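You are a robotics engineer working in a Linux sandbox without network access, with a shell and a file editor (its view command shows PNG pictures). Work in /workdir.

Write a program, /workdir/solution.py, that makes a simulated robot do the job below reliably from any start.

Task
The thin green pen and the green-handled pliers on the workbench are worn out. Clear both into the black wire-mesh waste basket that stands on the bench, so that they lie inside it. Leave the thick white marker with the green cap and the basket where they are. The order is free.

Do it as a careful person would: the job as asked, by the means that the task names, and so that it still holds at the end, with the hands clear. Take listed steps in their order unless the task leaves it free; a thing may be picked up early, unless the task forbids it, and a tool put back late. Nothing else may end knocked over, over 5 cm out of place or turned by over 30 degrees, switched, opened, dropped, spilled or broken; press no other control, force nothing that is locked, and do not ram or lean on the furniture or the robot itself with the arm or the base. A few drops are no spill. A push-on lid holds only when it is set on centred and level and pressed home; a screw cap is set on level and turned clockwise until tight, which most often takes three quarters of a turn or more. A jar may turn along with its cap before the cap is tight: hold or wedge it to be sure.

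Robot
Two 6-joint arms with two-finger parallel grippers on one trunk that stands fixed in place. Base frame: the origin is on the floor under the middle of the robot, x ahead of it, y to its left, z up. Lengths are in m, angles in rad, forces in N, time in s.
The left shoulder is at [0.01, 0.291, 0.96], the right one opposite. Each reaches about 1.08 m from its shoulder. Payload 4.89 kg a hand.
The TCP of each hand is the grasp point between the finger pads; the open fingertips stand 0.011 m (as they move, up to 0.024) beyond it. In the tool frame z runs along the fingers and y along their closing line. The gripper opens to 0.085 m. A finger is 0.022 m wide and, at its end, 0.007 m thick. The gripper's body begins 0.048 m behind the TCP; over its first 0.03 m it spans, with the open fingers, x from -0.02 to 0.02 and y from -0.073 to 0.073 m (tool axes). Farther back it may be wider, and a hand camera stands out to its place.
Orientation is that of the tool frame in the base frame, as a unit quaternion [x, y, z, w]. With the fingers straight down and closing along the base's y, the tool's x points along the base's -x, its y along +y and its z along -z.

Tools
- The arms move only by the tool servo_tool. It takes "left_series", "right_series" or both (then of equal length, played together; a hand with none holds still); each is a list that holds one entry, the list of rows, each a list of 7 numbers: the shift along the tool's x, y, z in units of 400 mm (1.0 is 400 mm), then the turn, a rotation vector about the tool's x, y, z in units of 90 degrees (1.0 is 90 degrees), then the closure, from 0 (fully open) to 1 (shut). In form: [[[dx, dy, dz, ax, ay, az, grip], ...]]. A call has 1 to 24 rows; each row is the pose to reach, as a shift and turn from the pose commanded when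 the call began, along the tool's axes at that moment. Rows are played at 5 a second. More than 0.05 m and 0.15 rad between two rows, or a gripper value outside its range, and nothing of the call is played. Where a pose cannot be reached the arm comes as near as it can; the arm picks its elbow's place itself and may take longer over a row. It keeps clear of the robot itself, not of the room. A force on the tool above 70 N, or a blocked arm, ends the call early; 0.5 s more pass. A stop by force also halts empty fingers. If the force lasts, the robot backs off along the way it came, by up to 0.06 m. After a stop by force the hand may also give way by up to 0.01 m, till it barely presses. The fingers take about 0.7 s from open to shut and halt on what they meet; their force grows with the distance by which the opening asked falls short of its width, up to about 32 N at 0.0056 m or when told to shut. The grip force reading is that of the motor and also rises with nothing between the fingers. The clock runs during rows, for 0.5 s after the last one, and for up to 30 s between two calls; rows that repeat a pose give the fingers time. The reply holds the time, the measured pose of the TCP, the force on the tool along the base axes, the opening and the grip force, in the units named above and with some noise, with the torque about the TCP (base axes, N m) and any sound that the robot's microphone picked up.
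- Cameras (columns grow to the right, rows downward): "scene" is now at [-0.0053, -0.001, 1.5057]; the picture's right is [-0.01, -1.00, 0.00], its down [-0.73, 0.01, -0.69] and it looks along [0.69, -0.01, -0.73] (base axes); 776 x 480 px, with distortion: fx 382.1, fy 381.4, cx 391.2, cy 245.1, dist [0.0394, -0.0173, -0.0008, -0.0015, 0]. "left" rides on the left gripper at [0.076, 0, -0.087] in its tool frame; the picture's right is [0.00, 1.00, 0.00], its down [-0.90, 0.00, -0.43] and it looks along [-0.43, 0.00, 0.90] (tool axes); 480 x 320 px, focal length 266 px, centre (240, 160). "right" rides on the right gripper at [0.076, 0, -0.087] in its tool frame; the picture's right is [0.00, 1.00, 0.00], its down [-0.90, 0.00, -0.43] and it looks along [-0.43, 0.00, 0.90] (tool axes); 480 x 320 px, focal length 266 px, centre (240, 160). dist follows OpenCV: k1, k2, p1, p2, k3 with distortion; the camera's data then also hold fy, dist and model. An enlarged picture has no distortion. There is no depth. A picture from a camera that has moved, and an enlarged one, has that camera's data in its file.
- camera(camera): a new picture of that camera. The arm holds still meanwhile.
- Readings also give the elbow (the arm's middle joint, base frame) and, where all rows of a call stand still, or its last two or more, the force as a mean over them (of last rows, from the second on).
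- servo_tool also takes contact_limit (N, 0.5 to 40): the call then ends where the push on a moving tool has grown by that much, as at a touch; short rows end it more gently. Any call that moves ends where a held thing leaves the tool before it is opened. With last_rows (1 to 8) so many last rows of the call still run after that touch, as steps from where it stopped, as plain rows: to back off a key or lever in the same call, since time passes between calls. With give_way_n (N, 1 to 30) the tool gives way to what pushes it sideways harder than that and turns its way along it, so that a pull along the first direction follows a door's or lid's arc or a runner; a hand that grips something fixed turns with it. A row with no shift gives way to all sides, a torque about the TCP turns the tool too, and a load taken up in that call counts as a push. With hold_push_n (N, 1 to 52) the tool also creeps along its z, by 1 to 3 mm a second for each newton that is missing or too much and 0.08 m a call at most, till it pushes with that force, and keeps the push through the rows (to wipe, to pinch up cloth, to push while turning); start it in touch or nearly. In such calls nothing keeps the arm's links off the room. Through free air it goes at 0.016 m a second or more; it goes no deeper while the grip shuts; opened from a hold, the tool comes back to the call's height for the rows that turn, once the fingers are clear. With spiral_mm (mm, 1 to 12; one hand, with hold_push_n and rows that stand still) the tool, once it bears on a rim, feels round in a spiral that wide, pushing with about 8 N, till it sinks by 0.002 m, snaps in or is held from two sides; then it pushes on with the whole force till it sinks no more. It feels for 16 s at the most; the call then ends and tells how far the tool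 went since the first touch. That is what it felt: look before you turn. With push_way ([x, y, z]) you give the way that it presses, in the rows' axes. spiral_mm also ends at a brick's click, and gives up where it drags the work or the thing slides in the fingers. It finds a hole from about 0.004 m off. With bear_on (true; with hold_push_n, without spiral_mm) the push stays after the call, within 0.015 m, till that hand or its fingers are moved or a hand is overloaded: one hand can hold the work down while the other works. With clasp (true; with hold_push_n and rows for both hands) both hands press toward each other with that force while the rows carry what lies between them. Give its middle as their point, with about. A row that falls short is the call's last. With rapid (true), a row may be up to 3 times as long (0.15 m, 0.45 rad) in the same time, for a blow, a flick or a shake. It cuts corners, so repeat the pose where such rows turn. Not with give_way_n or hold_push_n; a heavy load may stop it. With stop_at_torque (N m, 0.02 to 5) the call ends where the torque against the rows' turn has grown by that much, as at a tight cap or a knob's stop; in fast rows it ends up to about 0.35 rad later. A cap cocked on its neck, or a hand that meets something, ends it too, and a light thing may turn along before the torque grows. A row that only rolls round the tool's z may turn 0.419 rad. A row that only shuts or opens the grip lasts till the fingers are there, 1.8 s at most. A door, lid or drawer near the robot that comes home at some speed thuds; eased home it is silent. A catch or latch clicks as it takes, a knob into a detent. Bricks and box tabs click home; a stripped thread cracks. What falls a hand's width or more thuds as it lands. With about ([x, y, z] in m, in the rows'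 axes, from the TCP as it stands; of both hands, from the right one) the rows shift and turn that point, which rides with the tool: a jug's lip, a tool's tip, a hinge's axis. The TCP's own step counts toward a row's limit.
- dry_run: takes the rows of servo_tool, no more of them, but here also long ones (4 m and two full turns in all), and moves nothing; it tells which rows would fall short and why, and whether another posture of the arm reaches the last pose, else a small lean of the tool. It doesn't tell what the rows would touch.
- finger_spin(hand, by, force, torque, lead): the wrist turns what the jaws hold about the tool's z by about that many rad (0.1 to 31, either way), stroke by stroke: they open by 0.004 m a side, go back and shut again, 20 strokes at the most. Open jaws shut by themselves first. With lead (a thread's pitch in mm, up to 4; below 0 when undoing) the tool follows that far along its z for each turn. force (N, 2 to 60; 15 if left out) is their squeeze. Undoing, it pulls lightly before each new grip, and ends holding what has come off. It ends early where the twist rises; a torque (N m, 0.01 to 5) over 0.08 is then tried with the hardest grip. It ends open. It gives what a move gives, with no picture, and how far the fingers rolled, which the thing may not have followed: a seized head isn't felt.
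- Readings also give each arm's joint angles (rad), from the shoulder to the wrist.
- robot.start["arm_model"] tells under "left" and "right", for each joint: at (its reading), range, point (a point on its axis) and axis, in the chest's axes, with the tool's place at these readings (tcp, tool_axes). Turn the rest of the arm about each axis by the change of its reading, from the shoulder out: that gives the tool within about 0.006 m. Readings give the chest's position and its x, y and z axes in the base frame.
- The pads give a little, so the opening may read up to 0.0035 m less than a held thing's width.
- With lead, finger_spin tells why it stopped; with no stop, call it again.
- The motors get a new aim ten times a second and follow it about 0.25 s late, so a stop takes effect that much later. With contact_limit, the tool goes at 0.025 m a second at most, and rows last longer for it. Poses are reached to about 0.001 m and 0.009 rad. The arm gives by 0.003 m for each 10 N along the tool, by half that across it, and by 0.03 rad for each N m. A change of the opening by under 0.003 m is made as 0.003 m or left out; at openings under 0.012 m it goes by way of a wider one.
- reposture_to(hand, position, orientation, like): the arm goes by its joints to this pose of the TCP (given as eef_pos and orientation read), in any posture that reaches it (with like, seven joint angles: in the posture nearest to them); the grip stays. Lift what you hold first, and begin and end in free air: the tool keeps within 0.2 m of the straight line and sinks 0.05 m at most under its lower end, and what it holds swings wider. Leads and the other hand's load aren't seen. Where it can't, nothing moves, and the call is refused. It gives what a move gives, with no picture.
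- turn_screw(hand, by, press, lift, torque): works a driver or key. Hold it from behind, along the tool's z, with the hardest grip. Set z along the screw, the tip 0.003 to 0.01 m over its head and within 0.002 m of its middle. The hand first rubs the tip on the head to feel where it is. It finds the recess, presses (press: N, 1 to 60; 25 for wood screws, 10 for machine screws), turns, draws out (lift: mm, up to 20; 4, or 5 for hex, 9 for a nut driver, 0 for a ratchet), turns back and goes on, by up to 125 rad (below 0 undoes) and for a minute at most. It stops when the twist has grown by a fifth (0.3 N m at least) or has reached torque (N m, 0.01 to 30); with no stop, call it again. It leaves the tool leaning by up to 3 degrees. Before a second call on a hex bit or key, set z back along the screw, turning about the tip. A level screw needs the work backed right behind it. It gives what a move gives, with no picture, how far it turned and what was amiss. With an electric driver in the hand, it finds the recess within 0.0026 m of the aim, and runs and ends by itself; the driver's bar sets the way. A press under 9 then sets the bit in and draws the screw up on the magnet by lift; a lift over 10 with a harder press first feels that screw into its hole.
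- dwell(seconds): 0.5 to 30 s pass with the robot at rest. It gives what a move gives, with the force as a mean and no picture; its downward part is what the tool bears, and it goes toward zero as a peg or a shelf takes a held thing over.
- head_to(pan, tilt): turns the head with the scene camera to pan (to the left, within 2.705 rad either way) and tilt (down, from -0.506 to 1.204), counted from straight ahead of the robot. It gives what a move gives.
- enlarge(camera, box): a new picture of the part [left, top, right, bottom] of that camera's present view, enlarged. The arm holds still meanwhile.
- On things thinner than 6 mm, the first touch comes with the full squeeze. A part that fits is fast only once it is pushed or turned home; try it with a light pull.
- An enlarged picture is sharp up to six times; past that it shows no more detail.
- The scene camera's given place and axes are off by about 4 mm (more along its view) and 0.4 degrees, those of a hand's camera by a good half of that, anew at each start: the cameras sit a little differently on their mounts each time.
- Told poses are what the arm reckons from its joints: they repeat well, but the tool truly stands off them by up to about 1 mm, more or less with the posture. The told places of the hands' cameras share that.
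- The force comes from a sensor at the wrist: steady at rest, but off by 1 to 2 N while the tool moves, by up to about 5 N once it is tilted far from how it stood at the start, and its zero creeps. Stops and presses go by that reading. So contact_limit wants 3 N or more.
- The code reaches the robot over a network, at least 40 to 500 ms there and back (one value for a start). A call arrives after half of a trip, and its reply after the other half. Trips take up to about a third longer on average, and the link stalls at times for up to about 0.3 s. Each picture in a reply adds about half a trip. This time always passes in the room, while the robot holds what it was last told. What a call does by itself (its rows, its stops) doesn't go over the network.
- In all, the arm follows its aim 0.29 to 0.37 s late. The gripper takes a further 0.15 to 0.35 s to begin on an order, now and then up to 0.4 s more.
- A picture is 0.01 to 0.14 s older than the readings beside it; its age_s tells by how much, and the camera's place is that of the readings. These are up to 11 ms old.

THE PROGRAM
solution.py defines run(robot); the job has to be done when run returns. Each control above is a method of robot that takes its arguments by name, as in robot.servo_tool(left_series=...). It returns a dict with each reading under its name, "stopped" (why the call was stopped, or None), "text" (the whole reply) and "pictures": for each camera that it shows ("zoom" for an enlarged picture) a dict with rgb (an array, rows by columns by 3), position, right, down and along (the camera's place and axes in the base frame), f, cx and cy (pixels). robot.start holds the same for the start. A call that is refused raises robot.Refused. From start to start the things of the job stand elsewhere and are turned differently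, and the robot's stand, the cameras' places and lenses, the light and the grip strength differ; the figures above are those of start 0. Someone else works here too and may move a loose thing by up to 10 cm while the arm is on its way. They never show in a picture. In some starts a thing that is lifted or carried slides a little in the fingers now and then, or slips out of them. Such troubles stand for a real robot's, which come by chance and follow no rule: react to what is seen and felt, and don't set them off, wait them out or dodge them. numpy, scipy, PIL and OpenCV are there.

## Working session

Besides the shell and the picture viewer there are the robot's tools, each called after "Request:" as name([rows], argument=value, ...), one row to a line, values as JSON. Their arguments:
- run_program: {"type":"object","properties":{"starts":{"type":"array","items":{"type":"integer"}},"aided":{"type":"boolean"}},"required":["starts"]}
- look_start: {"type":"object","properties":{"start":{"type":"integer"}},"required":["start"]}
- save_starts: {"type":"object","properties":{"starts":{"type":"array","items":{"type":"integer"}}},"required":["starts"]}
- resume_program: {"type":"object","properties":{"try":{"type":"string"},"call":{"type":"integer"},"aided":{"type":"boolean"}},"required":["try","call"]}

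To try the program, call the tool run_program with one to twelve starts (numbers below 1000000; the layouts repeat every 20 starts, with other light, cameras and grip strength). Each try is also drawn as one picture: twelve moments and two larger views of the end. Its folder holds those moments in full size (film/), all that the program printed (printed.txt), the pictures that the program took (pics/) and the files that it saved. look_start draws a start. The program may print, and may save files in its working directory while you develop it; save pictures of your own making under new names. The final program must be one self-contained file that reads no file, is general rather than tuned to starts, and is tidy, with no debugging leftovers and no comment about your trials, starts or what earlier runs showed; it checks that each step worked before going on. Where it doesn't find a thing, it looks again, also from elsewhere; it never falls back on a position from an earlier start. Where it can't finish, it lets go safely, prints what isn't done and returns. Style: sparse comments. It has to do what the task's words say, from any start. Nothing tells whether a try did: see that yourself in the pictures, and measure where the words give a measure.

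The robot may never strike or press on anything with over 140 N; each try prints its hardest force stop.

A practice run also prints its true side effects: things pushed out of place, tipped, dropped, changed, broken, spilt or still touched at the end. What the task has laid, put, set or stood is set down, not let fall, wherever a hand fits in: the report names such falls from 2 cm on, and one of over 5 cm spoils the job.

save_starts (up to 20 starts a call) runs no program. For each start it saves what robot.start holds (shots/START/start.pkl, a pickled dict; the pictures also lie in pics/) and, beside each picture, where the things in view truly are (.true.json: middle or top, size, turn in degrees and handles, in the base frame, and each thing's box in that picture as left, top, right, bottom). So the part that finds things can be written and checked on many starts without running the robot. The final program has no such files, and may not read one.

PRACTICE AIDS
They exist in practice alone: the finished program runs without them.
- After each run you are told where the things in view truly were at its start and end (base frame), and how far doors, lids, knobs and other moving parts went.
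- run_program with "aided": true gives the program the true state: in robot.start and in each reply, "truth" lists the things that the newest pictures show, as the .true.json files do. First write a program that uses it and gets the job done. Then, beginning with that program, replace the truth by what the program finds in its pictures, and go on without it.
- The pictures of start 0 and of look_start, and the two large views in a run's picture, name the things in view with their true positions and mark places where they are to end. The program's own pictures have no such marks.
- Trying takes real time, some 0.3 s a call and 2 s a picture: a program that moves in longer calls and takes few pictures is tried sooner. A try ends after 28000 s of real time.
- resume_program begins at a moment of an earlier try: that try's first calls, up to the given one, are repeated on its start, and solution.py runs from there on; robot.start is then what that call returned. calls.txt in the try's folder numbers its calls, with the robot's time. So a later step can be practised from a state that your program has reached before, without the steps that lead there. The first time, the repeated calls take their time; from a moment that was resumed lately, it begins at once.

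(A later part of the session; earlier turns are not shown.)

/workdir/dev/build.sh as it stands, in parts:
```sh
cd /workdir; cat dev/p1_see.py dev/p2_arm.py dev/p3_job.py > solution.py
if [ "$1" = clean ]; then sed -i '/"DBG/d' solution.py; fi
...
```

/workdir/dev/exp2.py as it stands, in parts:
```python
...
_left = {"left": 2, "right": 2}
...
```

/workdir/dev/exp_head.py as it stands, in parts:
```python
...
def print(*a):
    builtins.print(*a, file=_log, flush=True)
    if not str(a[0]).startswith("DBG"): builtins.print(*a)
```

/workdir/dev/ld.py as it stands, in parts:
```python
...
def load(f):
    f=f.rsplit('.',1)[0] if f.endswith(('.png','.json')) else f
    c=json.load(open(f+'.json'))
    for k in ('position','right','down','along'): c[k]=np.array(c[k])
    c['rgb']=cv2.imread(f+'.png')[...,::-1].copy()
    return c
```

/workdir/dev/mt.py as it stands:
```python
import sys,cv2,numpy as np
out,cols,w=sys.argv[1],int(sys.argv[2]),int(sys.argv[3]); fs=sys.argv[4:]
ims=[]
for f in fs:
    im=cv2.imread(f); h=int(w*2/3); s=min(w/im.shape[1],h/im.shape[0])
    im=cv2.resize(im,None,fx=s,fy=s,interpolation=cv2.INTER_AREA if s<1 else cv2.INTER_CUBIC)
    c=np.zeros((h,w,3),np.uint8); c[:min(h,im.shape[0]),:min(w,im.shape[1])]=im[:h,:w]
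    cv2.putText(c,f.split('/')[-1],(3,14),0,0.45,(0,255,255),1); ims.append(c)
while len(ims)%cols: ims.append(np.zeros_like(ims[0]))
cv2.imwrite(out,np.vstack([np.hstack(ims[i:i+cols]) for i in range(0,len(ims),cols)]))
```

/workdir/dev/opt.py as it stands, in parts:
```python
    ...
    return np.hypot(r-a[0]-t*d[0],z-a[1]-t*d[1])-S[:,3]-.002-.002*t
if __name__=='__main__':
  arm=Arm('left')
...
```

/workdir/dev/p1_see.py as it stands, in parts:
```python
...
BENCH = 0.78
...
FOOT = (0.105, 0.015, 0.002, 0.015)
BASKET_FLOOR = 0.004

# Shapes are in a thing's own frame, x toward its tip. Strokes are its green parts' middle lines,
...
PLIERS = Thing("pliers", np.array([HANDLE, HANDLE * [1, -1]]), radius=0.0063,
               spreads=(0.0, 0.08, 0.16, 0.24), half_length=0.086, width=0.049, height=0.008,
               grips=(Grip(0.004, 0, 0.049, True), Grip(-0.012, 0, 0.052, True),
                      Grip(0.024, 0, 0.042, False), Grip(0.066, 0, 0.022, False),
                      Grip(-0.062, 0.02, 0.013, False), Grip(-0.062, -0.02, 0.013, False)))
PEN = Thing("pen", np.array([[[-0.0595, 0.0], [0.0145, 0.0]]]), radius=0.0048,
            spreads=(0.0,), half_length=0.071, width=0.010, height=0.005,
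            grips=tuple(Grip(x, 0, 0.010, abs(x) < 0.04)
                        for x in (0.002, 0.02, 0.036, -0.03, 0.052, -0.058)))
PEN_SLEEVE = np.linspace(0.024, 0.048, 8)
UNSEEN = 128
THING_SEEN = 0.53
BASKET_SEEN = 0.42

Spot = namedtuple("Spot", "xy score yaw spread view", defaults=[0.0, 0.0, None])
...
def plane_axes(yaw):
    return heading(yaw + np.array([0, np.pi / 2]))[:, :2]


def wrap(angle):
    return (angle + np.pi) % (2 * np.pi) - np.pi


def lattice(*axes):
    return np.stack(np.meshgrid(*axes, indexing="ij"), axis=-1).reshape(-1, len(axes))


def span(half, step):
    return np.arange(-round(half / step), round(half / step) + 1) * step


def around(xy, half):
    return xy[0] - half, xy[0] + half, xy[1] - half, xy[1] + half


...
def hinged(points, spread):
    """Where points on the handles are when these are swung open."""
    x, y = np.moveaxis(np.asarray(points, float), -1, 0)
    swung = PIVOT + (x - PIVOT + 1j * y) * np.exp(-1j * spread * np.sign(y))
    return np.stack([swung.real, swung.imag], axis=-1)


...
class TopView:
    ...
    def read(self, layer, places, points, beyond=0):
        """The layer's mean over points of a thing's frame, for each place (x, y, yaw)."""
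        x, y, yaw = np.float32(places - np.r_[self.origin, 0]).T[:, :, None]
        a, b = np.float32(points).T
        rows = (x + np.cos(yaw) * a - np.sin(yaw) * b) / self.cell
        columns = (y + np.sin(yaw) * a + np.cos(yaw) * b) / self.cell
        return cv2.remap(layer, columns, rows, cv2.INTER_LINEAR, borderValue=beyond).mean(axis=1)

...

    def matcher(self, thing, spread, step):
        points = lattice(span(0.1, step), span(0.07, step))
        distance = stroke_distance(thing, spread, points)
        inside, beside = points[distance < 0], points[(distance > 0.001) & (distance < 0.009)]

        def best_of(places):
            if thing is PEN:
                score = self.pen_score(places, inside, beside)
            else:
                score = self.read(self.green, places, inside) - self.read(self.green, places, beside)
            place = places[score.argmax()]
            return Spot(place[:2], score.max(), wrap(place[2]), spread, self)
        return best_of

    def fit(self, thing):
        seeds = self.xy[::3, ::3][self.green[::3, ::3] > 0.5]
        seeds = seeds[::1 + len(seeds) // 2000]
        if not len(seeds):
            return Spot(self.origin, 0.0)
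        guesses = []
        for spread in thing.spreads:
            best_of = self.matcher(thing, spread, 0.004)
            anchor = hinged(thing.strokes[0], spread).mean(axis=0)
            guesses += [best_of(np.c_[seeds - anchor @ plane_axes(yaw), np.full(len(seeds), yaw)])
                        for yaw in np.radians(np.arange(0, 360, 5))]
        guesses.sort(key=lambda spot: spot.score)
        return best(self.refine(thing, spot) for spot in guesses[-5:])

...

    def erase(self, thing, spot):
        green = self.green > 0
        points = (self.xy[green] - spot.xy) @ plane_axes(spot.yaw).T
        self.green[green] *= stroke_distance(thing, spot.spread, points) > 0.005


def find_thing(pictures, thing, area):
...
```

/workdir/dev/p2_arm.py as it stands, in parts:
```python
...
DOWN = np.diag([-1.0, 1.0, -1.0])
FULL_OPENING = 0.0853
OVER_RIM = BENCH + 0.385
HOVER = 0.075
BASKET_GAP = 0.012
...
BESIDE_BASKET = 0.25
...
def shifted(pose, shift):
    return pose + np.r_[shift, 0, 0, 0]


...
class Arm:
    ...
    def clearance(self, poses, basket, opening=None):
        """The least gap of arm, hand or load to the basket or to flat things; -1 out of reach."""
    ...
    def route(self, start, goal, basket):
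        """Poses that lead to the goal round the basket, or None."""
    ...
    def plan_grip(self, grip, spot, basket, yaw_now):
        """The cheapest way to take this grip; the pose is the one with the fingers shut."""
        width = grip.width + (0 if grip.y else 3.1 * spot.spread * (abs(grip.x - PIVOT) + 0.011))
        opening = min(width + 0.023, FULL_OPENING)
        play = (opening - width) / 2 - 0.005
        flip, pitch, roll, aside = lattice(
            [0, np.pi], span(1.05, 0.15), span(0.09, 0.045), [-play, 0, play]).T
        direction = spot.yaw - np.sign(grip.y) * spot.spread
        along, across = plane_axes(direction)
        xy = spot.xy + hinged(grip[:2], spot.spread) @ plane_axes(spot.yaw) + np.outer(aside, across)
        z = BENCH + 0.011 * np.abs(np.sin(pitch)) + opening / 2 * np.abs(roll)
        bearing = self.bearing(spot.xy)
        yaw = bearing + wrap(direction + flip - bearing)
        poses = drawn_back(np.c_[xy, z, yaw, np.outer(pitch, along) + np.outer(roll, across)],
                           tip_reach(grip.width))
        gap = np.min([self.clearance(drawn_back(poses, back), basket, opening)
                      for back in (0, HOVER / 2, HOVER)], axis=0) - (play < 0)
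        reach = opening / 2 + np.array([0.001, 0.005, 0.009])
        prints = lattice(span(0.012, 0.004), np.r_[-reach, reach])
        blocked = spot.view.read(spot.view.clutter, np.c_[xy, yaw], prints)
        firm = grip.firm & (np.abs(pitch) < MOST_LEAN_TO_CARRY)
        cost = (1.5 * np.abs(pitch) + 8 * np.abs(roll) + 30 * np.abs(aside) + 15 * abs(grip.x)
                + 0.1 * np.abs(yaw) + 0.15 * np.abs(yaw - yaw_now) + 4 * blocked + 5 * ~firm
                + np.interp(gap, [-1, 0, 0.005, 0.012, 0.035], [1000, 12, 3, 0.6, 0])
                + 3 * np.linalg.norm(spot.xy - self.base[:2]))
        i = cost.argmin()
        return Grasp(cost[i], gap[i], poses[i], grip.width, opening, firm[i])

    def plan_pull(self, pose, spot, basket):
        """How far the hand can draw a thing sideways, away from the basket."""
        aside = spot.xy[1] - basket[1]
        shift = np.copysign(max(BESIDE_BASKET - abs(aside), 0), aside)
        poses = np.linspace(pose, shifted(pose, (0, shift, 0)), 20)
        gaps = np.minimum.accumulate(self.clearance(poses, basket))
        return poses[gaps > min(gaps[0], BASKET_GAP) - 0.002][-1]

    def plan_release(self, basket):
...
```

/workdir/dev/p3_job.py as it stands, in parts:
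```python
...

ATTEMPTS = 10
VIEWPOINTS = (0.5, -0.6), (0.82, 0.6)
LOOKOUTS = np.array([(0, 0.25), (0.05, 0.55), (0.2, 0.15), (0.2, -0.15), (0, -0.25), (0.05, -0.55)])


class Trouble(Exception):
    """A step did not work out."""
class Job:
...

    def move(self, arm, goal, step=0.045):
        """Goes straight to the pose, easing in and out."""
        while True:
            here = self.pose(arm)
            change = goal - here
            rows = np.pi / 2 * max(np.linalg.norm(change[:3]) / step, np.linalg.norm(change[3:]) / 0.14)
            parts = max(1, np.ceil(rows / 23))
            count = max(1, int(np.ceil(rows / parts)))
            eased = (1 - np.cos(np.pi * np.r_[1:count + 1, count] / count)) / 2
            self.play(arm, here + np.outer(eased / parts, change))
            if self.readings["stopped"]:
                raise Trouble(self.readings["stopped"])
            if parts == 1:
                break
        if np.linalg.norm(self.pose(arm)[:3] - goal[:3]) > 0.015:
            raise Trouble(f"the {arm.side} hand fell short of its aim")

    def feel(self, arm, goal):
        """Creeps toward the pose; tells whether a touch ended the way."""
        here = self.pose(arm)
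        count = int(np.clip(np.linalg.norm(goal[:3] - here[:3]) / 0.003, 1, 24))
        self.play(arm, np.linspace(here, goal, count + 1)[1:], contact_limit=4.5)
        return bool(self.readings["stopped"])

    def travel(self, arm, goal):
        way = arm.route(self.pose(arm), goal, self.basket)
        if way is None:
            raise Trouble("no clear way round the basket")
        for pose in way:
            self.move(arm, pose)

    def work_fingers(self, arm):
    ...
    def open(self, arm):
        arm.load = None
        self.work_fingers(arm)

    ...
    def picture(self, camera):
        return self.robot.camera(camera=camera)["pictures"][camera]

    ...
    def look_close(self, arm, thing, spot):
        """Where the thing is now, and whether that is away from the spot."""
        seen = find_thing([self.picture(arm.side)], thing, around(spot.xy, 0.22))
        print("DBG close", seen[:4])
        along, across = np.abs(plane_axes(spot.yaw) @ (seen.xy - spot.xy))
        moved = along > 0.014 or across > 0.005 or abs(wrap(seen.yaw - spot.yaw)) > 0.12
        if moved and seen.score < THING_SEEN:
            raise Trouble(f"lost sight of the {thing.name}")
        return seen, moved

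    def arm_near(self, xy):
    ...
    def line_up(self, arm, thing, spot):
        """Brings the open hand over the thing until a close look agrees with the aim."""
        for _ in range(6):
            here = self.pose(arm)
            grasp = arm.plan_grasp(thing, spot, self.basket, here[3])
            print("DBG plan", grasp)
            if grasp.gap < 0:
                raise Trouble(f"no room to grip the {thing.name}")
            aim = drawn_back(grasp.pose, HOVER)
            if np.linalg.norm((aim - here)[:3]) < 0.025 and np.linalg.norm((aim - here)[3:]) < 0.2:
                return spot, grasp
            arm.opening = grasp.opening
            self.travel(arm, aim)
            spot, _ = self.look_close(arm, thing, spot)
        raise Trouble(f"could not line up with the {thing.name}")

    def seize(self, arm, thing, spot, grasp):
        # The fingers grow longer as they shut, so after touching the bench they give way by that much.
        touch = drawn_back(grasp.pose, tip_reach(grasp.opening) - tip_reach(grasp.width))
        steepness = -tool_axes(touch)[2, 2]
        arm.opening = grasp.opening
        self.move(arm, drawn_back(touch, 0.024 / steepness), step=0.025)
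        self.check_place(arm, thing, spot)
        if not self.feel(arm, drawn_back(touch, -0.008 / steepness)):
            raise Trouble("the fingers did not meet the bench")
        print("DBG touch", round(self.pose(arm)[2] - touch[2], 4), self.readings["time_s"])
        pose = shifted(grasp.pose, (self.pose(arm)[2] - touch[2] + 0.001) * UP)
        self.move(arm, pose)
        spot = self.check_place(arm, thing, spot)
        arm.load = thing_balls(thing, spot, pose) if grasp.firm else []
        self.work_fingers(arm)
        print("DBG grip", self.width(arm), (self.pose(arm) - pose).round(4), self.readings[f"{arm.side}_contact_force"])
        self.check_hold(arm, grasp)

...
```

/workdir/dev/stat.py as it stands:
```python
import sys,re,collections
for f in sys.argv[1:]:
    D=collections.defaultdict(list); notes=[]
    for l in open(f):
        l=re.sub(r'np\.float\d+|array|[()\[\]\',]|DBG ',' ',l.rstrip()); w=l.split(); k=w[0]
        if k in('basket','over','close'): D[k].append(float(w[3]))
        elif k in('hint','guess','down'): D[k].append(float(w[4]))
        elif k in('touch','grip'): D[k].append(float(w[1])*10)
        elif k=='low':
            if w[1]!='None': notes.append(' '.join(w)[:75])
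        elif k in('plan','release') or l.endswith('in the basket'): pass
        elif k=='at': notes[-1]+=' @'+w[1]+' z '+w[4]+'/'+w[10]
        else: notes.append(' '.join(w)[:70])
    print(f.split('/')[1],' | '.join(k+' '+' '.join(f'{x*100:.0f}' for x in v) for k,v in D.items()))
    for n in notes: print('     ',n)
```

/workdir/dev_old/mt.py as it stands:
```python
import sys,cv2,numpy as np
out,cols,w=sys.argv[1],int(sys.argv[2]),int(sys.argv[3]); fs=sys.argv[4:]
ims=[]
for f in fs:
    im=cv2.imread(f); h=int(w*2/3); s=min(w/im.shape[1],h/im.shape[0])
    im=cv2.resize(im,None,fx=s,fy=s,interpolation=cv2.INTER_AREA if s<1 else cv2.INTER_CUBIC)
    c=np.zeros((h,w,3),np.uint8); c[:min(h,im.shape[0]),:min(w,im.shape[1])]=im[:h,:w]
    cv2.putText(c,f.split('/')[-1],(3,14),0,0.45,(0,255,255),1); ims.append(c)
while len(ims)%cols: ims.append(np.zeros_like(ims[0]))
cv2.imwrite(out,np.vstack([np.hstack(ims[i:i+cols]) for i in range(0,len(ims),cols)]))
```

View /workdir/dev/a.png

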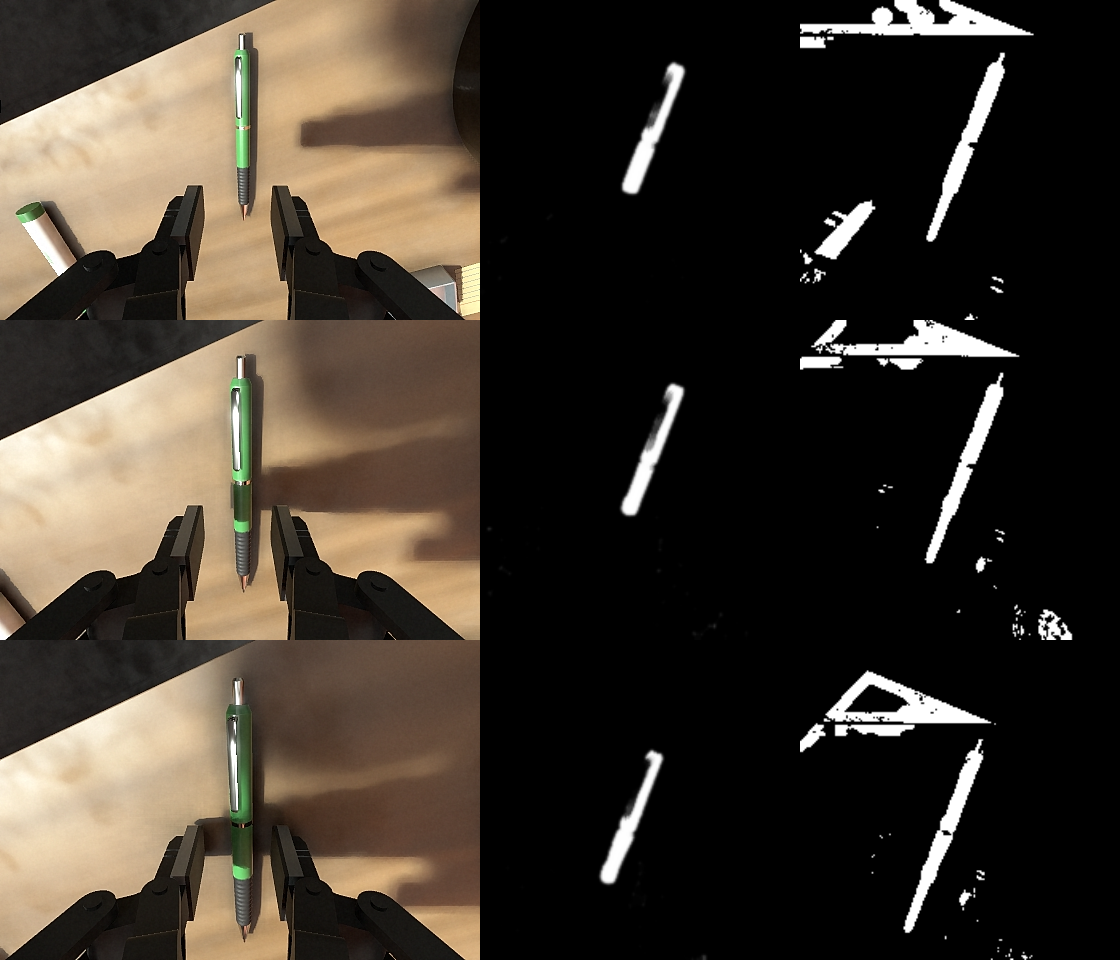

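```bash
cd /workdir && python3 dev/stat.py runs/011_start12/dbg.txt runs/011_start13/dbg.txt runs/011_start23/dbg.txt | cut -c1-400; for s in 12 13 23; do echo == $s; grep -B5 "no proper hold" runs/011_start$s/dbg.txt | grep -E "plan|grip|touch" | sed -E 's/np\.float[0-9]+//g; s/array//g' | cut -c1-200; done; cat dev/t3.py
```

```text
011_start12 basket 79 | hint 79 82 88 88 87 89 61 86 83 60 64 64 66 | over 72 76 76 75 76 75 73 98 95 94 93 91 92 94 57 | guess 88 88 86 86 87 87 78 83 88 85 84 84 84 86 68 | down 92 92 91 91 91 92 90 91 90 91 90 90 89 | close 92 91 91 91 90 90 89 90 90 89 90 90 72 78 72 91 76 45 90 90 91 89 85 87 89 89 89 89 89 89 57 88 90 88 89 90 89 86 89 88 | touch -0 -0 0 -0 0 -0 0 0 0 -1 -1 -0 -0 | grip 10 1
      Setback: stopped in row 7 right hand : the held thing left the tool; t @51.0 z 1.196/0.861
      Setback: TEST released at r 0.137 @108.5 z 1.196/1.165
      Setback: the right hand has no proper hold @157.4 z 1.196/0.805
      Setback: the right hand has no proper hold @217.6 z 1.196/0.804
      Setback: the right hand has no proper hold @269.4 z 1.196/0.811
      Setback: TEST released at r 0.140 @402.1 z 1.165/1.194
      Setback: stopped in row 6 left hand : the held thing left the tool; th @440.9 z 0.858/1.194
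      Setback: stopped in row 11 left hand : the held thing left the tool; t @491.4 z 1.162/1.194
      Setback: stopped in row 6 left hand : the held thing left the tool; th @592.2 z 0.858/1.194
      Setback: stopped in row 8 left hand : the held thing left the tool; th @644.7 z 1.104/1.194
011_start13 basket 82 | hint 87 62 58 55 55 54 38 63 63 63 73 43 71 70 70 69 70 69 70 69 70 71 43 | over 81 74 76 76 77 76 74 75 73 74 74 67 66 66 63 64 65 63 66 60 64 62 63 | guess 88 72 67 69 67 69 81 69 73 72 82 31 31 30 29 30 37 37 33 37 39 49 37 36 50 35 49 37 39 52 37 38 51 39 32 32 30 27 31 36 35 32 | down 89 90 82 78 73 72 89 89 90 89 88 34 28 31 29 32 41 38 27 61 52 60 63 52 58 52 59 63 5
      Setback: TEST released at r 0.146 @53.0 z 1.195/1.164
      Setback: the right hand has no proper hold @91.7 z 1.195/0.808
      Setback: the right hand has no proper hold @132.1 z 1.195/0.808
      Setback: the right hand has no proper hold @171.8 z 1.195/0.807
      Setback: the right hand has no proper hold @210.3 z 1.195/0.807
      Setback: TEST released at r 0.142 @259.7 z 1.195/1.165
      Setback: stopped in row 4 right hand : the force on the tool passed it @338.0 z 1.195/0.851
      Setback: the right hand fell short of its aim @374.1 z 1.196/0.846
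      Setback: the place of the pen has changed @407.6 z 1.195/0.829
      Setback: TEST released at r 0.157 @457.0 z 1.165/1.198
      Cannot see the pliers.
      Setback: lost sight of the pen @557.3 z 1.194/0.866
      Setback: lost sight of the pen @602.9 z 0.851/1.196
      Setback: the place of the pen has changed @646.1 z 1.195/0.829
      Setback: lost sight of the pen @694.0 z 0.851/1.193
      Setback: lost sight of the pen @743.2 z 0.851/1.193
      Setback: the place of the pen has changed @785.6 z 1.196/0.821
      Setback: lost sight of the pen @832.8 z 0.851/1.193
      Setback: the place of the pen has changed @878.6 z 1.197/0.821
      Setback: lost sight of the pen @926.8 z 0.85/1.195
      Setback: lost sight of the pen @969.9 z 1.194/0.823
      Cannot see the pliers.
      pen: NOT DONE
      pliers: NOT DONE
011_start23 basket 89 | hint 78 78 78 90 70 78 53 83 81 85 | over 91 89 91 89 83 91 80 74 76 76 75 59 | guess 87 87 85 87 73 87 79 85 85 85 71 | down 92 92 92 91 90 89 88 88 88 88 | close 91 34 92 90 90 91 90 86 90 87 81 88 88 88 86 84 83 85 90 89 87 88 88 87 87 86 | touch -1 -1 -1 0 -0 -0 -0 -0 | grip 10 10 10 50 50 49 49 50
      Setback: lost sight of the pen @37.1 z 1.195/0.828
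      Setback: stopped in row 6 right hand : the held thing left the tool; t @82.3 z 1.195/0.86
      Setback: stopped in row 12 right hand : the held thing left the tool;  @136.6 z 1.195/1.165
      Setback: stopped in row 14 right hand : the held thing left the tool;  @191.8 z 1.195/0.917
      Setback: TEST released at r 0.149 @270.8 z 1.165/1.195
      Setback: stopped in row 11 left hand : the held thing left the tool; t @314.4 z 0.857/1.195
      Setback: stopped in row 6 left hand : the held thing left the tool; th @359.2 z 0.857/1.195
      Setback: stopped in row 5 left hand : the held thing left the tool; th @407.7 z 0.949/1.195
== 12
DBG plan Grasp(cost=(10.299843814313377), gap=(0.01324410171967619), pose=([ 0.6411, -0.0847,  0.8041,  3.0483, -0.8961,  0.0838]), width=0.01, opening=(0.033), firm=np.False_)
DBG touch 0.0 151.5
DBG grip 0.0044 [-0.0003 -0.0002 -0.0002  0.      0.0013 -0.0006] [-1.1, -1.2, -2.1]
DBG plan Grasp(cost=(10.48148696935938), gap=(0.013706504975102427), pose=([ 0.642 , -0.0916,  0.8041,  3.0283, -0.8942,  0.1017]), width=0.01, opening=(0.033), firm=np.False_)
DBG touch -0.0001 211.8
DBG grip 0.0044 [-0.0009  0.0006 -0.0005  0.0001  0.005   0.0005] [-0.9, -1.4, -1.2]
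DBG plan Grasp(cost=(6.614159475282724), gap=(0.006553631134928304), pose=([ 0.773 , -0.1147,  0.8084, -0.1203,  0.287 , -0.1253]), width=0.01, opening=(0.033), firm=np.True_)
DBG touch 0.0001 263.7
DBG grip 0.0 [ 0.0009 -0.0007  0.0017  0.0007 -0.0027  0.0017] [1.4, 0.2, 4.5]
== 13
DBG plan Grasp(cost=(9.398971131276419), gap=(0.01688537077801215), pose=([ 0.6867, -0.1444,  0.8068,  0.053 , -0.5992, -0.0318]), width=0.01, opening=(0.033), firm=np.False_)
DBG touch -0.0006 87.1
DBG grip 0.0013 [-0.0002  0.0003  0.0003  0.0035  0.0009 -0.0014] [-0.2, 0.2, 0.3]
DBG plan Grasp(cost=(10.032721680286649), gap=(0.011190232490860442), pose=([ 0.699 , -0.1496,  0.8068,  0.0483, -0.5993, -0.0289]), width=0.01, opening=(0.033), firm=np.False_)
DBG touch -0.0006 127.3
DBG grip 0.0051 [-0.0002 -0.0002  0.0004  0.002   0.001  -0.0064] [-0.2, 0.2, 0.9]
DBG plan Grasp(cost=(9.680872200459595), gap=(0.01401491502286961), pose=([ 0.6951, -0.1544,  0.8068, -0.001 , -0.6   ,  0.0006]), width=0.01, opening=(0.033), firm=np.False_)
DBG touch -0.0005 167.2
DBG grip 0.0035 [-0.0008 -0.0003 -0.0002 -0.0053 -0.0011  0.0033] [0.2, -0.1, 0.1]
DBG plan Grasp(cost=(9.678929691073911), gap=(0.01381803253872038), pose=([ 0.6923, -0.1577,  0.8068, -0.0743, -0.5983,  0.0445]), width=0.01, opening=(0.033), firm=np.False_)
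DBG touch -0.0007 205.8
DBG grip 0.0026 [-0.0002 -0.      0.0002 -0.0053 -0.0009  0.0037] [0.0, 0.0, 0.5]
== 23
import sys,json,pickle,time; sys.path.insert(0,'/tmp')
from pl import *
from collections import Counter
np.set_printoptions(suppress=True,linewidth=200)
rng=np.random.default_rng(0)
s=pickle.load(open(f'shots/0/start.pkl','rb')); v=TopView([s['pictures']['scene']],(0,.01,0,.01),.78)
arms=[Arm(s,k) for k in ('left','right')]
im=np.full((800,1600,3),255,np.uint8)
for k,th in enumerate((PEN,PLIERS)):
    gaps=[];C=Counter()
    while len(gaps)<150:
        b=np.array([rng.uniform(.67,.77),rng.uniform(-.05,.05)])
        az=rng.choice([-1,1])*np.pi/2+rng.normal()*.45; r=rng.uniform(.11,.2); y=rng.uniform(-np.pi,np.pi)
        xy=b+r*heading(np.array(az))[:2]
        xs=np.linspace(-th.half_length,th.half_length,20); w=np.interp(xs,[0,.03,.086],[th.width/2,min(.013,th.width/2),.004])
        P=xy+np.r_[np.c_[xs,w],np.c_[xs,-w]]@plane_axes(y)
        if np.linalg.norm(P-b,axis=1).min()<.107 or xy[0]<b[0]-.12: continue
        sp=Spot(xy,1,y,0,v); t=time.time()
        g,a=min(((a.plan_grasp(th,sp,b),a) for a in arms),key=lambda e:e[0].cost); dt=time.time()-t
        a.opening=g.opening
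        w=a.route(a.rest,drawn_back(g.pose,HOVER),b)
        gaps.append(g.gap); C[(g.width,bool(g.firm),w is not None, g.gap>0)]+=1
        px=lambda p:(int(400+800*k-(p[1]-b[1])*1400),int(400-(p[0]-b[0])*1400))
        col=(0,0,255) if g.gap<0 else (0,160,0) if g.firm else (255,0,0)
        cv2.arrowedLine(im,px(xy-th.half_length*plane_axes(y)[0]),px(xy+th.half_length*plane_axes(y)[0]),col,2 if g.gap<0 else 1,tipLength=.05); cv2.circle(im,px(b),150,(0,0,0))
    gaps=np.array(gaps); print(th.name,[(t,(gaps>t).mean().round(2)) for t in (-.006,-.003,0,.003)],C,dt)
cv2.imwrite('dev/a.png',im)
```

```bash
cd /workdir && grep -E " 2(5[89]|6[0-9]|7[0-9]|8[0-9])\.[0-9] s" runs/011_start12/calls.txt | tr '\n' ';'; python3 - <<'E'
import json,glob
for f in sorted(glob.glob('runs/011_start12/pics/1[3-9]*.json')):
    c=json.load(open(f)); print(f.split('/')[-1], c.get('time_s'), c['position'],end=' | ')
E
```

```text
118 259.6 s servo_tool;119 260.0 s camera;120 263.7 s servo_tool;121 265.1 s servo_tool;122 265.4 s camera;123 268.1 s servo_tool;124 269.4 s servo_tool;125 270.9 s servo_tool;126 273.2 s servo_tool;127 274.6 s servo_tool;128 277.0 s servo_tool;129 282.0 s servo_tool;130 282.2 s camera;131 282.7 s enlarge;132 283.2 s enlarge;133 283.6 s enlarge;132_scene.json None [-0.0022, -0.0, 1.511] | 133_zoom.json None [-0.0022, -0.0, 1.511] | 134_zoom.json None [-0.0022, -0.0, 1.511] | 135_zoom.json None [-0.0022, -0.0, 1.511] | 137_right.json None [0.6327, 0.0438, 1.238] | 139_right.json None [0.6117, -0.0952, 1.2518] | 141_zoom.json None [0.6117, -0.0952, 1.2518] | 144_right.json None [0.7556, -0.1272, 0.9847] | 146_right.json None [0.7324, -0.1212, 0.9364] | 150_right.json None [0.7256, -0.1178, 0.9144] | 159_scene.json None [-0.0022, -0.0, 1.511] | 160_zoom.json None [-0.0022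, -0.0, 1.511] | 161_zoom.json None [-0.0022, -0.0, 1.511] | 162_zoom.json None [-0.0022, -0.0, 1.511] | 164_right.json None [0.6303, 0.0447, 1.2374] | 166_right.json None [0.6102, -0.12, 1.2512] | 167_zoom.json None [0.6102, -0.1199, 1.2512] | 171_right.json None [0.5945, -0.167, 0.9561] | 173_right.json None [0.5884, -0.1666, 0.8902] | 176_right.json None [0.5953, -0.1626, 0.8696] | 184_right.json None [0.6328, 0.0437, 1.237] | 193_right.json None [0.5921, 0.0497, 1.2491] | 194_zoom.json None [0.5922, 0.0497, 1.249] | 197_scene.json None [-0.0022, -0.0, 1.511] | 198_zoom.json None [-0.0022, -0.0, 1.511] | 199_zoom.json None [-0.0022, -0.0, 1.511] | 
```

```bash
cd /workdir && ls runs/011_start12/pics | grep -E "^1[12].*png" | tr '\n' ' '; P=runs/011_start12/pics; python3 dev/mt.py dev/a.png 2 480 $(ls $P/1[12]*_right.png | tail -3) $P/141_zoom.png
```

```text
110_zoom.png 115_right.png 118_right.png 121_right.png 
```

View /workdir/dev/a.png

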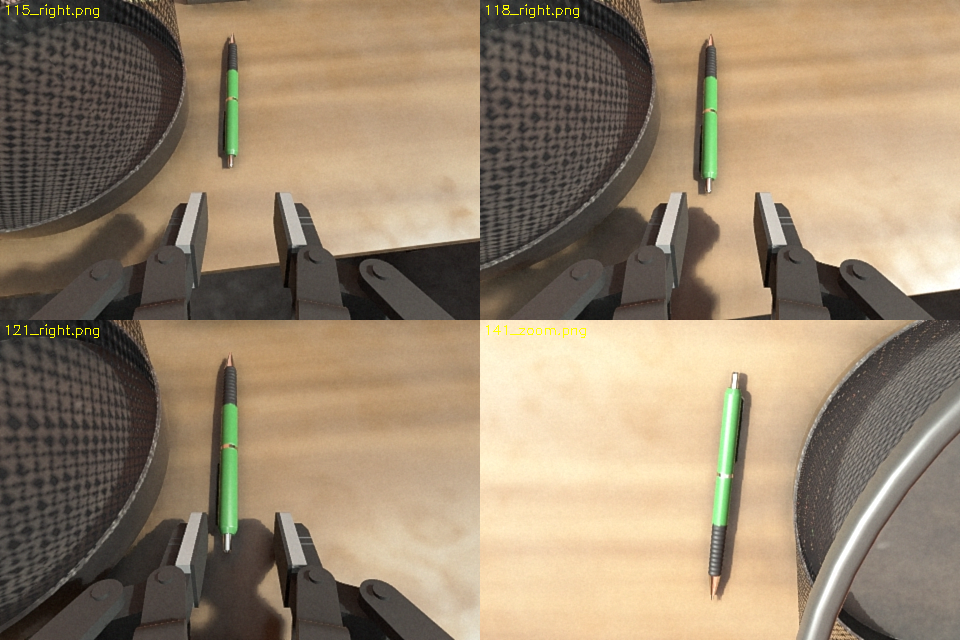

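```bash
cd /workdir && P=runs/011_start12/pics; python3 dev/mt.py dev/a.png 2 480 $P/144_right.png $P/146_right.png $P/150_right.png $P/167_zoom.png; grep -A8 "grip 0.0 " runs/011_start12/dbg.txt | cut -c1-170; grep -B5 "grip 0.0 " runs/011_start12/dbg.txt | cut -c1-170
```

```text
DBG grip 0.0 [ 0.0009 -0.0007  0.0017  0.0007 -0.0027  0.0017] [1.4, 0.2, 4.5]
Setback: the right hand has no proper hold
DBG at 269.4 [array([ 0.499,  0.45 ,  1.196,  0.   , -0.   , -0.   ]), array([ 0.774, -0.115,  0.811, -0.12 ,  0.284, -0.124])]
DBG hint pen (array([ 0.7362, -0.1192]), np.float64(0.8851708173751831), np.float64(0.3217993877991496), np.float64(0.0))
DBG over (array([0.7226, 0.051 ]), np.float32(0.75229764))
DBG guess pen (array([ 0.7212, -0.1237]), np.float64(0.8744997382164001), np.float64(0.3157993877991494), np.float64(0.0))
DBG down pen (array([ 0.7209, -0.1235]), np.float64(0.916451096534729), np.float64(0.32906585039886593), np.float64(0.0))
DBG plan Grasp(cost=np.float64(3.449596747777669), gap=np.float64(0.015082609732893588), pose=array([ 0.689 , -0.1344,  0.8063,  0.3291, -0.142 , -0.0485]), width=0.01, o
DBG close (array([ 0.7241, -0.1217]), np.float64(0.905404269695282), np.float64(0.3147993877991495), np.float64(0.0))
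DBG close (array([ 0.731 , -0.1008]), np.float64(0.7153865098953247), np.float64(-0.1202664625997163), np.float64(0.0))
DBG plan Grasp(cost=np.float64(6.614159475282724), gap=np.float64(0.006553631134928304), pose=array([ 0.773 , -0.1147,  0.8084, -0.1203,  0.287 , -0.1253]), width=0.01, o
DBG close (array([ 0.7294, -0.1003]), np.float64(0.7816436886787415), np.float64(-0.1062664625997165), np.float64(0.0))
DBG touch 0.0001 263.7
DBG close (array([ 0.7284, -0.0998]), np.float64(0.721359372138977), np.float64(-0.10126646259971617), np.float64(0.0))
DBG grip 0.0 [ 0.0009 -0.0007  0.0017  0.0007 -0.0027  0.0017] [1.4, 0.2, 4.5]
```

View /workdir/dev/a.png

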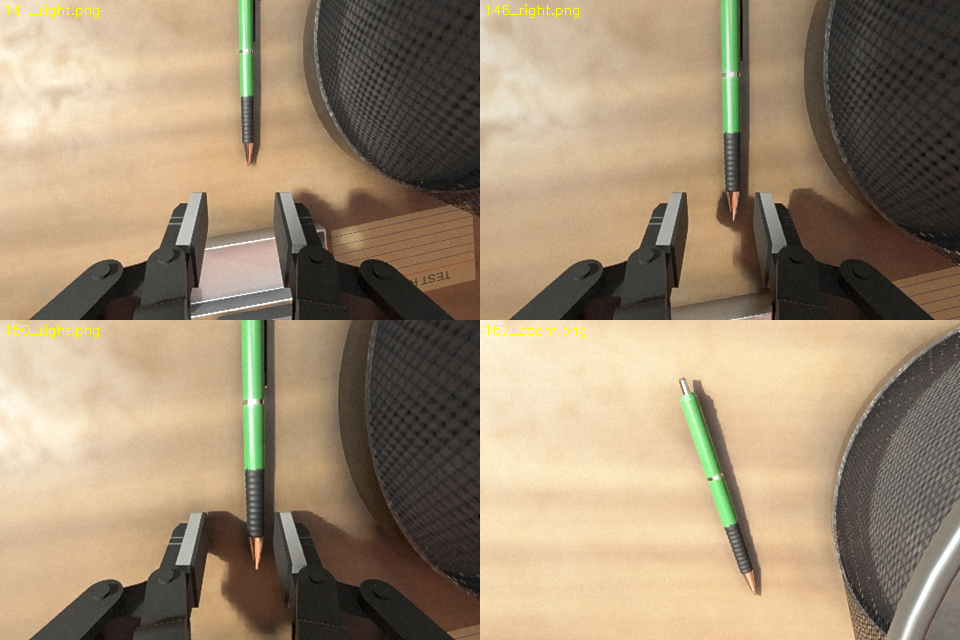

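```bash
cd /workdir && rm -rf dev_old && cp -r dev dev_old && python3 - <<'E'
import re
def sub(f,a,b):
    s=open(f).read(); assert s.count(a)==1,(f,a,s.count(a)); open(f,'w').write(s.replace(a,b))
f='dev/p1_see.py'
sub(f,"BASKET_FLOOR = 0.004\n","")
sub(f,"(0.002, 0.02, 0.036, -0.03, 0.052, -0.058)","(0.002, 0.02, 0.036, -0.03, 0.046, -0.053)")
sub(f,"THING_SEEN = 0.53\n","THING_SEEN = 0.53\nTHING_STILL_THERE = 0.35\n")
sub(f,"    def matcher(self, thing, spread, step):","    def matcher(self, thing, spread, step, known=False):")
sub(f,"            if thing is PEN:\n                score = self.pen","            if thing is PEN and not known:\n                score = self.pen")
sub(f,"return Spot(self.origin, 0.0)","return Spot(self.origin, 0.0, view=self)")
sub(f,"    def erase(self",'''    def follow(self, thing, spot):
        """Corrects a known spot sideways and in angle, which works with an end out of view too."""
        aside, turn = lattice(span(0.006, 0.0005), span(0.08, 0.008)).T
        places = np.c_[spot.xy + np.outer(aside, plane_axes(spot.yaw)[1]), spot.yaw + turn]
        return self.matcher(thing, spot.spread, 0.0015, known=True)(places)

    def erase(self''')
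f='dev/p2_arm.py'
sub(f,'''        xy = spot.xy + hinged(grip[:2], spot.spread) @ plane_axes(spot.yaw) + np.outer(aside, across)
        z = BENCH + 0.011 * np.abs(np.sin(pitch)) + opening / 2 * np.abs(roll)
''','''        corner = FINGER_WIDTH / 2 * np.sin(pitch)
        xy = (spot.xy + hinged(grip[:2], spot.spread) @ plane_axes(spot.yaw)
              + np.outer(aside, across) - np.outer(corner, along))
        z = BENCH + np.abs(corner) + opening / 2 * np.abs(roll)
''')
sub(f,"FULL_OPENING = 0.0853\n","FULL_OPENING = 0.0853\nFINGER_WIDTH = 0.022\n")
sub(f,'''        """How far the hand can draw a thing sideways, away from the basket."""
        aside = spot.xy[1] - basket[1]
        shift = np.copysign(max(BESIDE_BASKET - abs(aside), 0), aside)
        poses = np.linspace(pose, shifted(pose, (0, shift, 0)), 20)
        gaps = np.minimum.accumulate(self.clearance(poses, basket))
        return poses[gaps > min(gaps[0], BASKET_GAP) - 0.002][-1]
''','''        """How far the hand can draw a thing toward the free place beside the basket."""
        x, y = basket + [0, np.copysign(BESIDE_BASKET, spot.xy[1] - basket[1])] - spot.xy
        ends = []
        for share in (0, 0.5, 1):
            poses = np.linspace(pose, shifted(pose, (share * x, y, 0)), 20)
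            gaps = np.minimum.accumulate(self.clearance(poses, basket))
            ends.append(poses[gaps > min(gaps[0], BASKET_GAP) - 0.002][-1])
        return min(ends, key=lambda end: np.linalg.norm(end - shifted(pose, (x, y, 0))))
''')
f='dev/p3_job.py'
sub(f,'''        seen = find_thing([self.picture(arm.side)], thing, around(spot.xy, 0.22))
        print("DBG close", seen[:4])
        along, across = np.abs(plane_axes(spot.yaw) @ (seen.xy - spot.xy))
        moved = along > 0.014 or across > 0.005 or abs(wrap(seen.yaw - spot.yaw)) > 0.12
        if moved and seen.score < THING_SEEN:
            raise Trouble(f"lost sight of the {thing.name}")
        return seen, moved
''','''        found = find_thing([self.picture(arm.side)], thing, around(spot.xy, 0.22))
        followed = found.view.follow(thing, spot)
        print("DBG close", found[:4])
        print("DBG follow", followed[:4])
        if followed.score > max(THING_STILL_THERE, found.score - 0.1):
            return followed, False
        if found.score < THING_SEEN:
            raise Trouble(f"lost sight of the {thing.name}")
        return found, True
''')
sub(f,'''    def move(self, arm, goal, step=0.045):''','''    def move(self, arm, goal, step=0.045, **options):''')
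sub(f,'''np.outer(eased / parts, change))''','''np.outer(eased / parts, change), **options)''')
sub(f,'''    def travel(self, arm, goal):
        way = arm.route(self.pose(arm), goal, self.basket)
        if way is None:
            raise Trouble("no clear way round the basket")
        for pose in way:
            self.move(arm, pose)
''','''    def way_to(self, arm, goal):
        way = arm.route(self.pose(arm), goal, self.basket)
        if way is None:
            raise Trouble("no clear way round the basket")
        return way

    def travel(self, arm, goal):
        for pose in self.way_to(arm, goal):
            self.move(arm, pose)

    def approach(self, arm, goal):
        """Travels to a pose near the bench; on the last stretch any touch stops the hand."""
        for pose in self.way_to(arm, goal)[:-1]:
            self.move(arm, pose)
        change = goal - self.pose(arm)
        distance = np.linalg.norm(change[:3])
        if distance > 1.5 * LAST_STRETCH:
            self.move(arm, goal - change * LAST_STRETCH / distance)
        self.move(arm, goal, contact_limit=BUMP)
''')
sub(f,"ATTEMPTS = 10\n","ATTEMPTS = 10\nTOUCH, BUMP = 4.5, 10.0\nLAST_STRETCH = 0.07\n")
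sub(f,"contact_limit=4.5","contact_limit=TOUCH")
sub(f,"            self.travel(arm, aim)\n","            self.approach(arm, aim)\n")
sub(f,"0.024 / steepness), step=0.025)","0.024 / steepness), contact_limit=BUMP)")
s=open('dev/stat.py').read().replace("'over','close')","'over','close','follow')"); open('dev/stat.py','w').write(s)
E
grep -n BASKET_FLOOR dev/p*.py; cat dev/p1_see.py dev/p2_arm.py > /tmp/pl.py; time python3 dev/t3.py
```

```text
pen [(-0.006, np.float64(0.95)), (-0.003, np.float64(0.95)), (0, np.float64(0.95)), (0.003, np.float64(0.94))] Counter({(0.01, True, True, np.True_): 119, (0.01, False, True, np.True_): 24, (0.01, True, True, np.False_): 6, (0.01, False, False, np.False_): 1}) 0.20940279960632324
pliers [(-0.006, np.float64(0.99)), (-0.003, np.float64(0.99)), (0, np.float64(0.99)), (0.003, np.float64(0.99))] Counter({(0.049, True, True, np.True_): 49, (0.052, True, True, np.True_): 41, (0.013, False, True, np.True_): 40, (0.022, False, True, np.True_): 19, (0.013, False, False, np.False_): 1}) 0.15494108200073242
real	1m6.825s
user	1m6.824s
sys	0m0.096s
```

```bash
cd /workdir && cat > dev/ev2.py <<'E'
# replay: follow() against find_thing() on recorded close looks
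import sys,re,glob; sys.path.insert(0,'dev')
from p1_see import *; from ld import load
from multiprocessing import Pool
def one(d):
    pics=[f[:-4] for f in sorted(glob.glob(d+'/pics/*_left.png')+glob.glob(d+'/pics/*_right.png')) if '/000_' not in f]
    out=[];i=0;spot=None
    for l in open(d+'/dbg.txt'):
        w=re.sub(r'np\.float\d+|array|[()\[\]\',]|DBG ',' ',l).split()
        if w[0] in('over','guess'): i+=1
        if w[0]=='down':
            th=PEN if w[1]=='pen' else PLIERS; v=list(map(float,w[2:])); spot=Spot(np.array(v[:2]),*v[2:]); out.append('|'+th.name[:2])
        if w[0]=='close':
            p=load(pics[i]); i+=1
            f=find_thing([p],th,around(spot.xy,.22)); k=f.view.follow(th,spot)
            ok=k.score>max(THING_STILL_THERE,f.score-.1)
            e=plane_axes(spot.yaw)@(f.xy-spot.xy)*1000
            out.append(f'{k.score*100:.0f}/{f.score*100:.0f}'+('' if ok and abs(e[0])<6 else f'[{"ok" if ok else "MOVED"} {e[0]:.0f},{e[1]:.0f}]'))
            spot=k if ok else f
    return d.split('/')[-1]+' '+' '.join(out)
if __name__=='__main__':
    with Pool(4) as P:
        for r in P.imap(one,sys.argv[1:]): print(r)
E
nproc; time python3 dev/ev2.py runs/010_* runs/011_start0 runs/011_start12 runs/011_start23
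```

```text
2
010_start10 |pe 91/91 79/72 |pe 92/91 78/71 |pe 91/91 79/71 |pe 92/91 79/72 |pe 91/91 77/70 |pe 92/91 80/72 71/63 |pl 90/90 89/89 82/86 |pl 90/90 88/88 86/87
010_start11 |pe 92/92 90/90 90/89 |pl 89/90 89/90 89/91 |pl 89/89 89/90 89/90
010_start12 |pe 91/92 90/91 90/91 |pl 87/90 85/89 85/90
010_start13 |pe 89/91 0/59[MOVED 60,71] |pe 88/91 83/89 83/89 |pl 90/90 92/92 92/93
010_start14 |pe 92/91 26/85[MOVED 55,-4] |pe 92/91 81/72 |pe 92/91 82/73 |pe 91/90 81/72 75/69 |pl 91/91 90/90 86/87 |pl 90/91 89/90 87/88
010_start15 |pe |pe |pe |pe |pe |pe |pe 91/91 0/87[MOVED 24,85] |pe 91/91 90/89 90/90 |pl 89/90 90/91 90/91
010_start23 |pe 89/91 91/91 90/90 |pl 85/88 83/89 79/89[MOVED 5,-0]
010_start5 |pe 91/90 90/90 89/89 |pe 91/91 90/90 90/90 |pl 89/90 89/89 88/89 |pl 90/89 92/92 91/89 90/90 91/91 |pl 91/91 89/89 89/89 90/90 |pl 89/90 89/90 90/91 |pl 88/89 88/88 87/87
010_start6 |pe 92/92 91/91 91/91 |pe |pl 91/92 92/92 93/93
010_start7 |pe 91/91 0/90[MOVED -22,-51] |pe 90/90 90/90 90/90 |pl 86/86 84/88 83/87
010_start8 |pe 84/86 83/82 80/72 |pl 90/91 86/87 81/81 |pl 90/91 85/86 79/80 |pl 90/91 85/86 79/79
010_start9 |pe 86/90 0/41[MOVED -30,-51] |pe 89/92 83/81 80/75 |pl 89/89 86/88 80/83
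011_start0 |pe 87/91 0/78[MOVED 4,101] |pe 92/89 91/89 90/87 |pe 86/84 81/76 84/81 |pe 87/86 85/83 85/80 |pe 89/89 88/89 90/88 |pe 80/78 87/85 88/86 |pe 80/78 83/81 82/77 |pe 76/71 75/71 72/63[ok -31,1] |pe 76/71 73/70 72/64[ok -32,1] |pe 75/70 74/71 71/61[ok -31,1] |pl 90/91 88/91 82/86 |pl 73/75 61/63 56/60 |pl 86/89 86/91 85/91 |pl 89/92 88/92 86/93 |pe 75/70 71/68 71/61[ok -31,1] |pe 75/71 72/69 72/64[ok -31,1] |pe 76/72 73/69 73/65[ok -35,1] |pe 79/75 74/70 72/63[ok -32,1] |pe 74/70 74/71 70/63[ok -30,1] |pe 77/74 72/69 71/62[ok -30,1] |pe 78/72 74/70 73/64[ok -32,1] |pe 78/75 72/68 71/60[ok -31,1] |pe 79/75 71/68 72/65[ok -31,1] |pe 77/74 74/70 73/65[ok -32,1]
011_start12 |pe 91/91 90/91 90/91 |pe 91/91 90/91 90/91 |pe 88/89 88/90 88/91 |pe 89/89 89/89 88/90 |pe 75/71[ok 7,-1] 79/78 77/72[ok 6,1] |pe 88/90 76/76 54/47[ok 10,0] |pl 87/90 85/90 85/90 |pl 89/89 85/85 85/87 |pl 87/89 84/89 83/89 |pl 88/89 87/89 83/89[ok -6,0] 58/58 |pl 88/88 86/90 84/88 |pl 88/89 86/89 85/89 |pl 85/86 83/89 79/88[ok 8,1]
011_start23 |pe 90/91 0/34[MOVED 83,12] |pe 88/92 89/90 88/90 |pe 89/91 89/90 88/86 |pe 90/91 86/87 81/80 |pe |pl 85/88 83/88 81/88 |pl 85/86 82/84 81/83 |pl 85/85 86/90 82/89 |pl 85/87 84/88 83/87 |pl 85/87 83/87 82/86
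real	2m1.478s
user	3m43.074s
sys	0m2.257s
```

```bash
cd /workdir && python3 - <<'E'
def sub(f,a,b):
    s=open(f).read(); assert s.count(a)==1,(f,a,s.count(a)); open(f,'w').write(s.replace(a,b))
f='dev/p1_see.py'
sub(f,'''        """Corrects a known spot sideways and in angle, which works with an end out of view too."""
        aside, turn = lattice(span(0.006, 0.0005), span(0.08, 0.008)).T
        places = np.c_[spot.xy + np.outer(aside, plane_axes(spot.yaw)[1]), spot.yaw + turn]
        return self.matcher(thing, spot.spread, 0.0015, known=True)(places)
''','''        """Corrects a known spot; lengthwise only for a clear gain, as an end may be out of view."""
        best_of = self.matcher(thing, spot.spread, 0.0015, known=True)
        along, across = plane_axes(spot.yaw)
        aside, turn = lattice(span(0.006, 0.001), span(0.08, 0.01)).T
        spots = [best_of(np.c_[spot.xy + shift * along + np.outer(aside, across), spot.yaw + turn])
                 for shift in span(0.006, 0.002)]
        return max(spots, key=lambda new: new.score - 6 * abs(along @ (new.xy - spot.xy)))
''')
sub('dev/p3_job.py',"found.score - 0.1)","found.score - 0.2)")
sub('dev/ev2.py',"f.score-.1)","f.score-.2)")
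sub('dev/ev2.py',"""out.append(f'{k.score*100:.0f}/{f.score*100:.0f}'""","""sh=(plane_axes(spot.yaw)@(k.xy-spot.xy))[0]*1000; out.append(f'{k.score*100:.0f}/{f.score*100:.0f}'+(f'({sh:+.0f})' if abs(sh)>1 else '')""")
E
time python3 dev/ev2.py runs/010_start{23,14,5,9} runs/011_start0 runs/011_start12 runs/011_start23 | cut -c1-560
```

```text
010_start23 |pe 92/91(+2) 91/91 89/89 |pl 85/88 84/89(+2) 84/89(+2)
010_start14 |pe 92/91 33/85(+6)[MOVED 55,-4] |pe 92/91 81/72 |pe 92/91 82/73 |pe 91/90 81/72 74/69 |pl 91/91 90/90 86/87 |pl 90/91 89/90 87/88
010_start5 |pe 90/90 90/90 89/90 |pe 91/91 90/90 90/90 |pl 89/90 89/89 89/89(+2) |pl 90/89 92/92 91/91 90/90 91/91 |pl 90/91 89/89 89/89 90/90 |pl 89/90 89/90 90/91 |pl 88/89 87/88 87/87
010_start9 |pe 89/90(+2) 0/41[MOVED -31,-51] |pe 91/92(+2) 86/83 82/72 |pl 89/89 85/88 82/83(+2)
011_start0 |pe 91/91(-4) 0/77[MOVED 7,102] |pe 92/89 91/89 90/87 |pe 86/84 80/76 84/81 |pe 89/86(-2) 86/83 85/80 |pe 90/89(-2) 90/88 89/88 |pe 82/78(-2) 88/86 87/86 |pe 81/78(-2) 85/81 82/77 |pe 76/71 76/71(+2) 74/63[ok -33,1] |pe 76/71 73/69 74/64(+2)[ok -31,1] |pe 75/70 76/71(+2) 73/61[ok -33,1] |pl 90/91 88/91 82/86 |pl 74/75(-2) 62/63 57/60 |pl 86/89 86/91 87/91(+2) |pl 89/92 88/92 86/93 |pe 76/70(+2) 73/68 73/61[ok -33,1] |pe 76/71(+2) 73/69 74/64[ok -33,1] |pe 76/72 74/69(+2) 75/65[ok -35,1] |pe 79/75 76/70(+2) 73/63[ok -34,1] |pe 76/70(+2) 76/71 7
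011_start12 |pe 91/91 91/91(+2) 91/91 |pe 90/91 90/91 90/91 |pe 90/89(-2) 90/90 90/90 |pe 88/89 90/89(-2) 90/90 |pe 75/71[ok 7,-1] 79/78 77/72[ok 6,1] |pe 90/90(+2) 77/76 55/47[ok 8,1] |pl 87/90 85/90 85/91 |pl 89/89 85/85 87/87(+2) |pl 87/89 84/89 85/89(+2) |pl 88/89 88/89(-2) 84/89 57/58 |pl 88/88 86/90 84/88 |pl 88/89 86/89 85/89 |pl 85/86 85/89(+2) 84/88(+2)
011_start23 |pe 91/91(+2) 0/34[MOVED 81,10] |pe 91/92(+2) 90/90 90/89 |pe 92/91(+2) 91/91 88/86 |pe 91/91(-2) 87/88 83/81 |pe |pl 85/88 83/88 82/88(+2) |pl 85/86 82/84 81/83 |pl 85/85 86/90 85/89(+2) |pl 85/87 84/88 83/87 |pl 85/87 83/87 82/86
real	1m25.962s
user	2m33.611s
sys	0m1.480s
```

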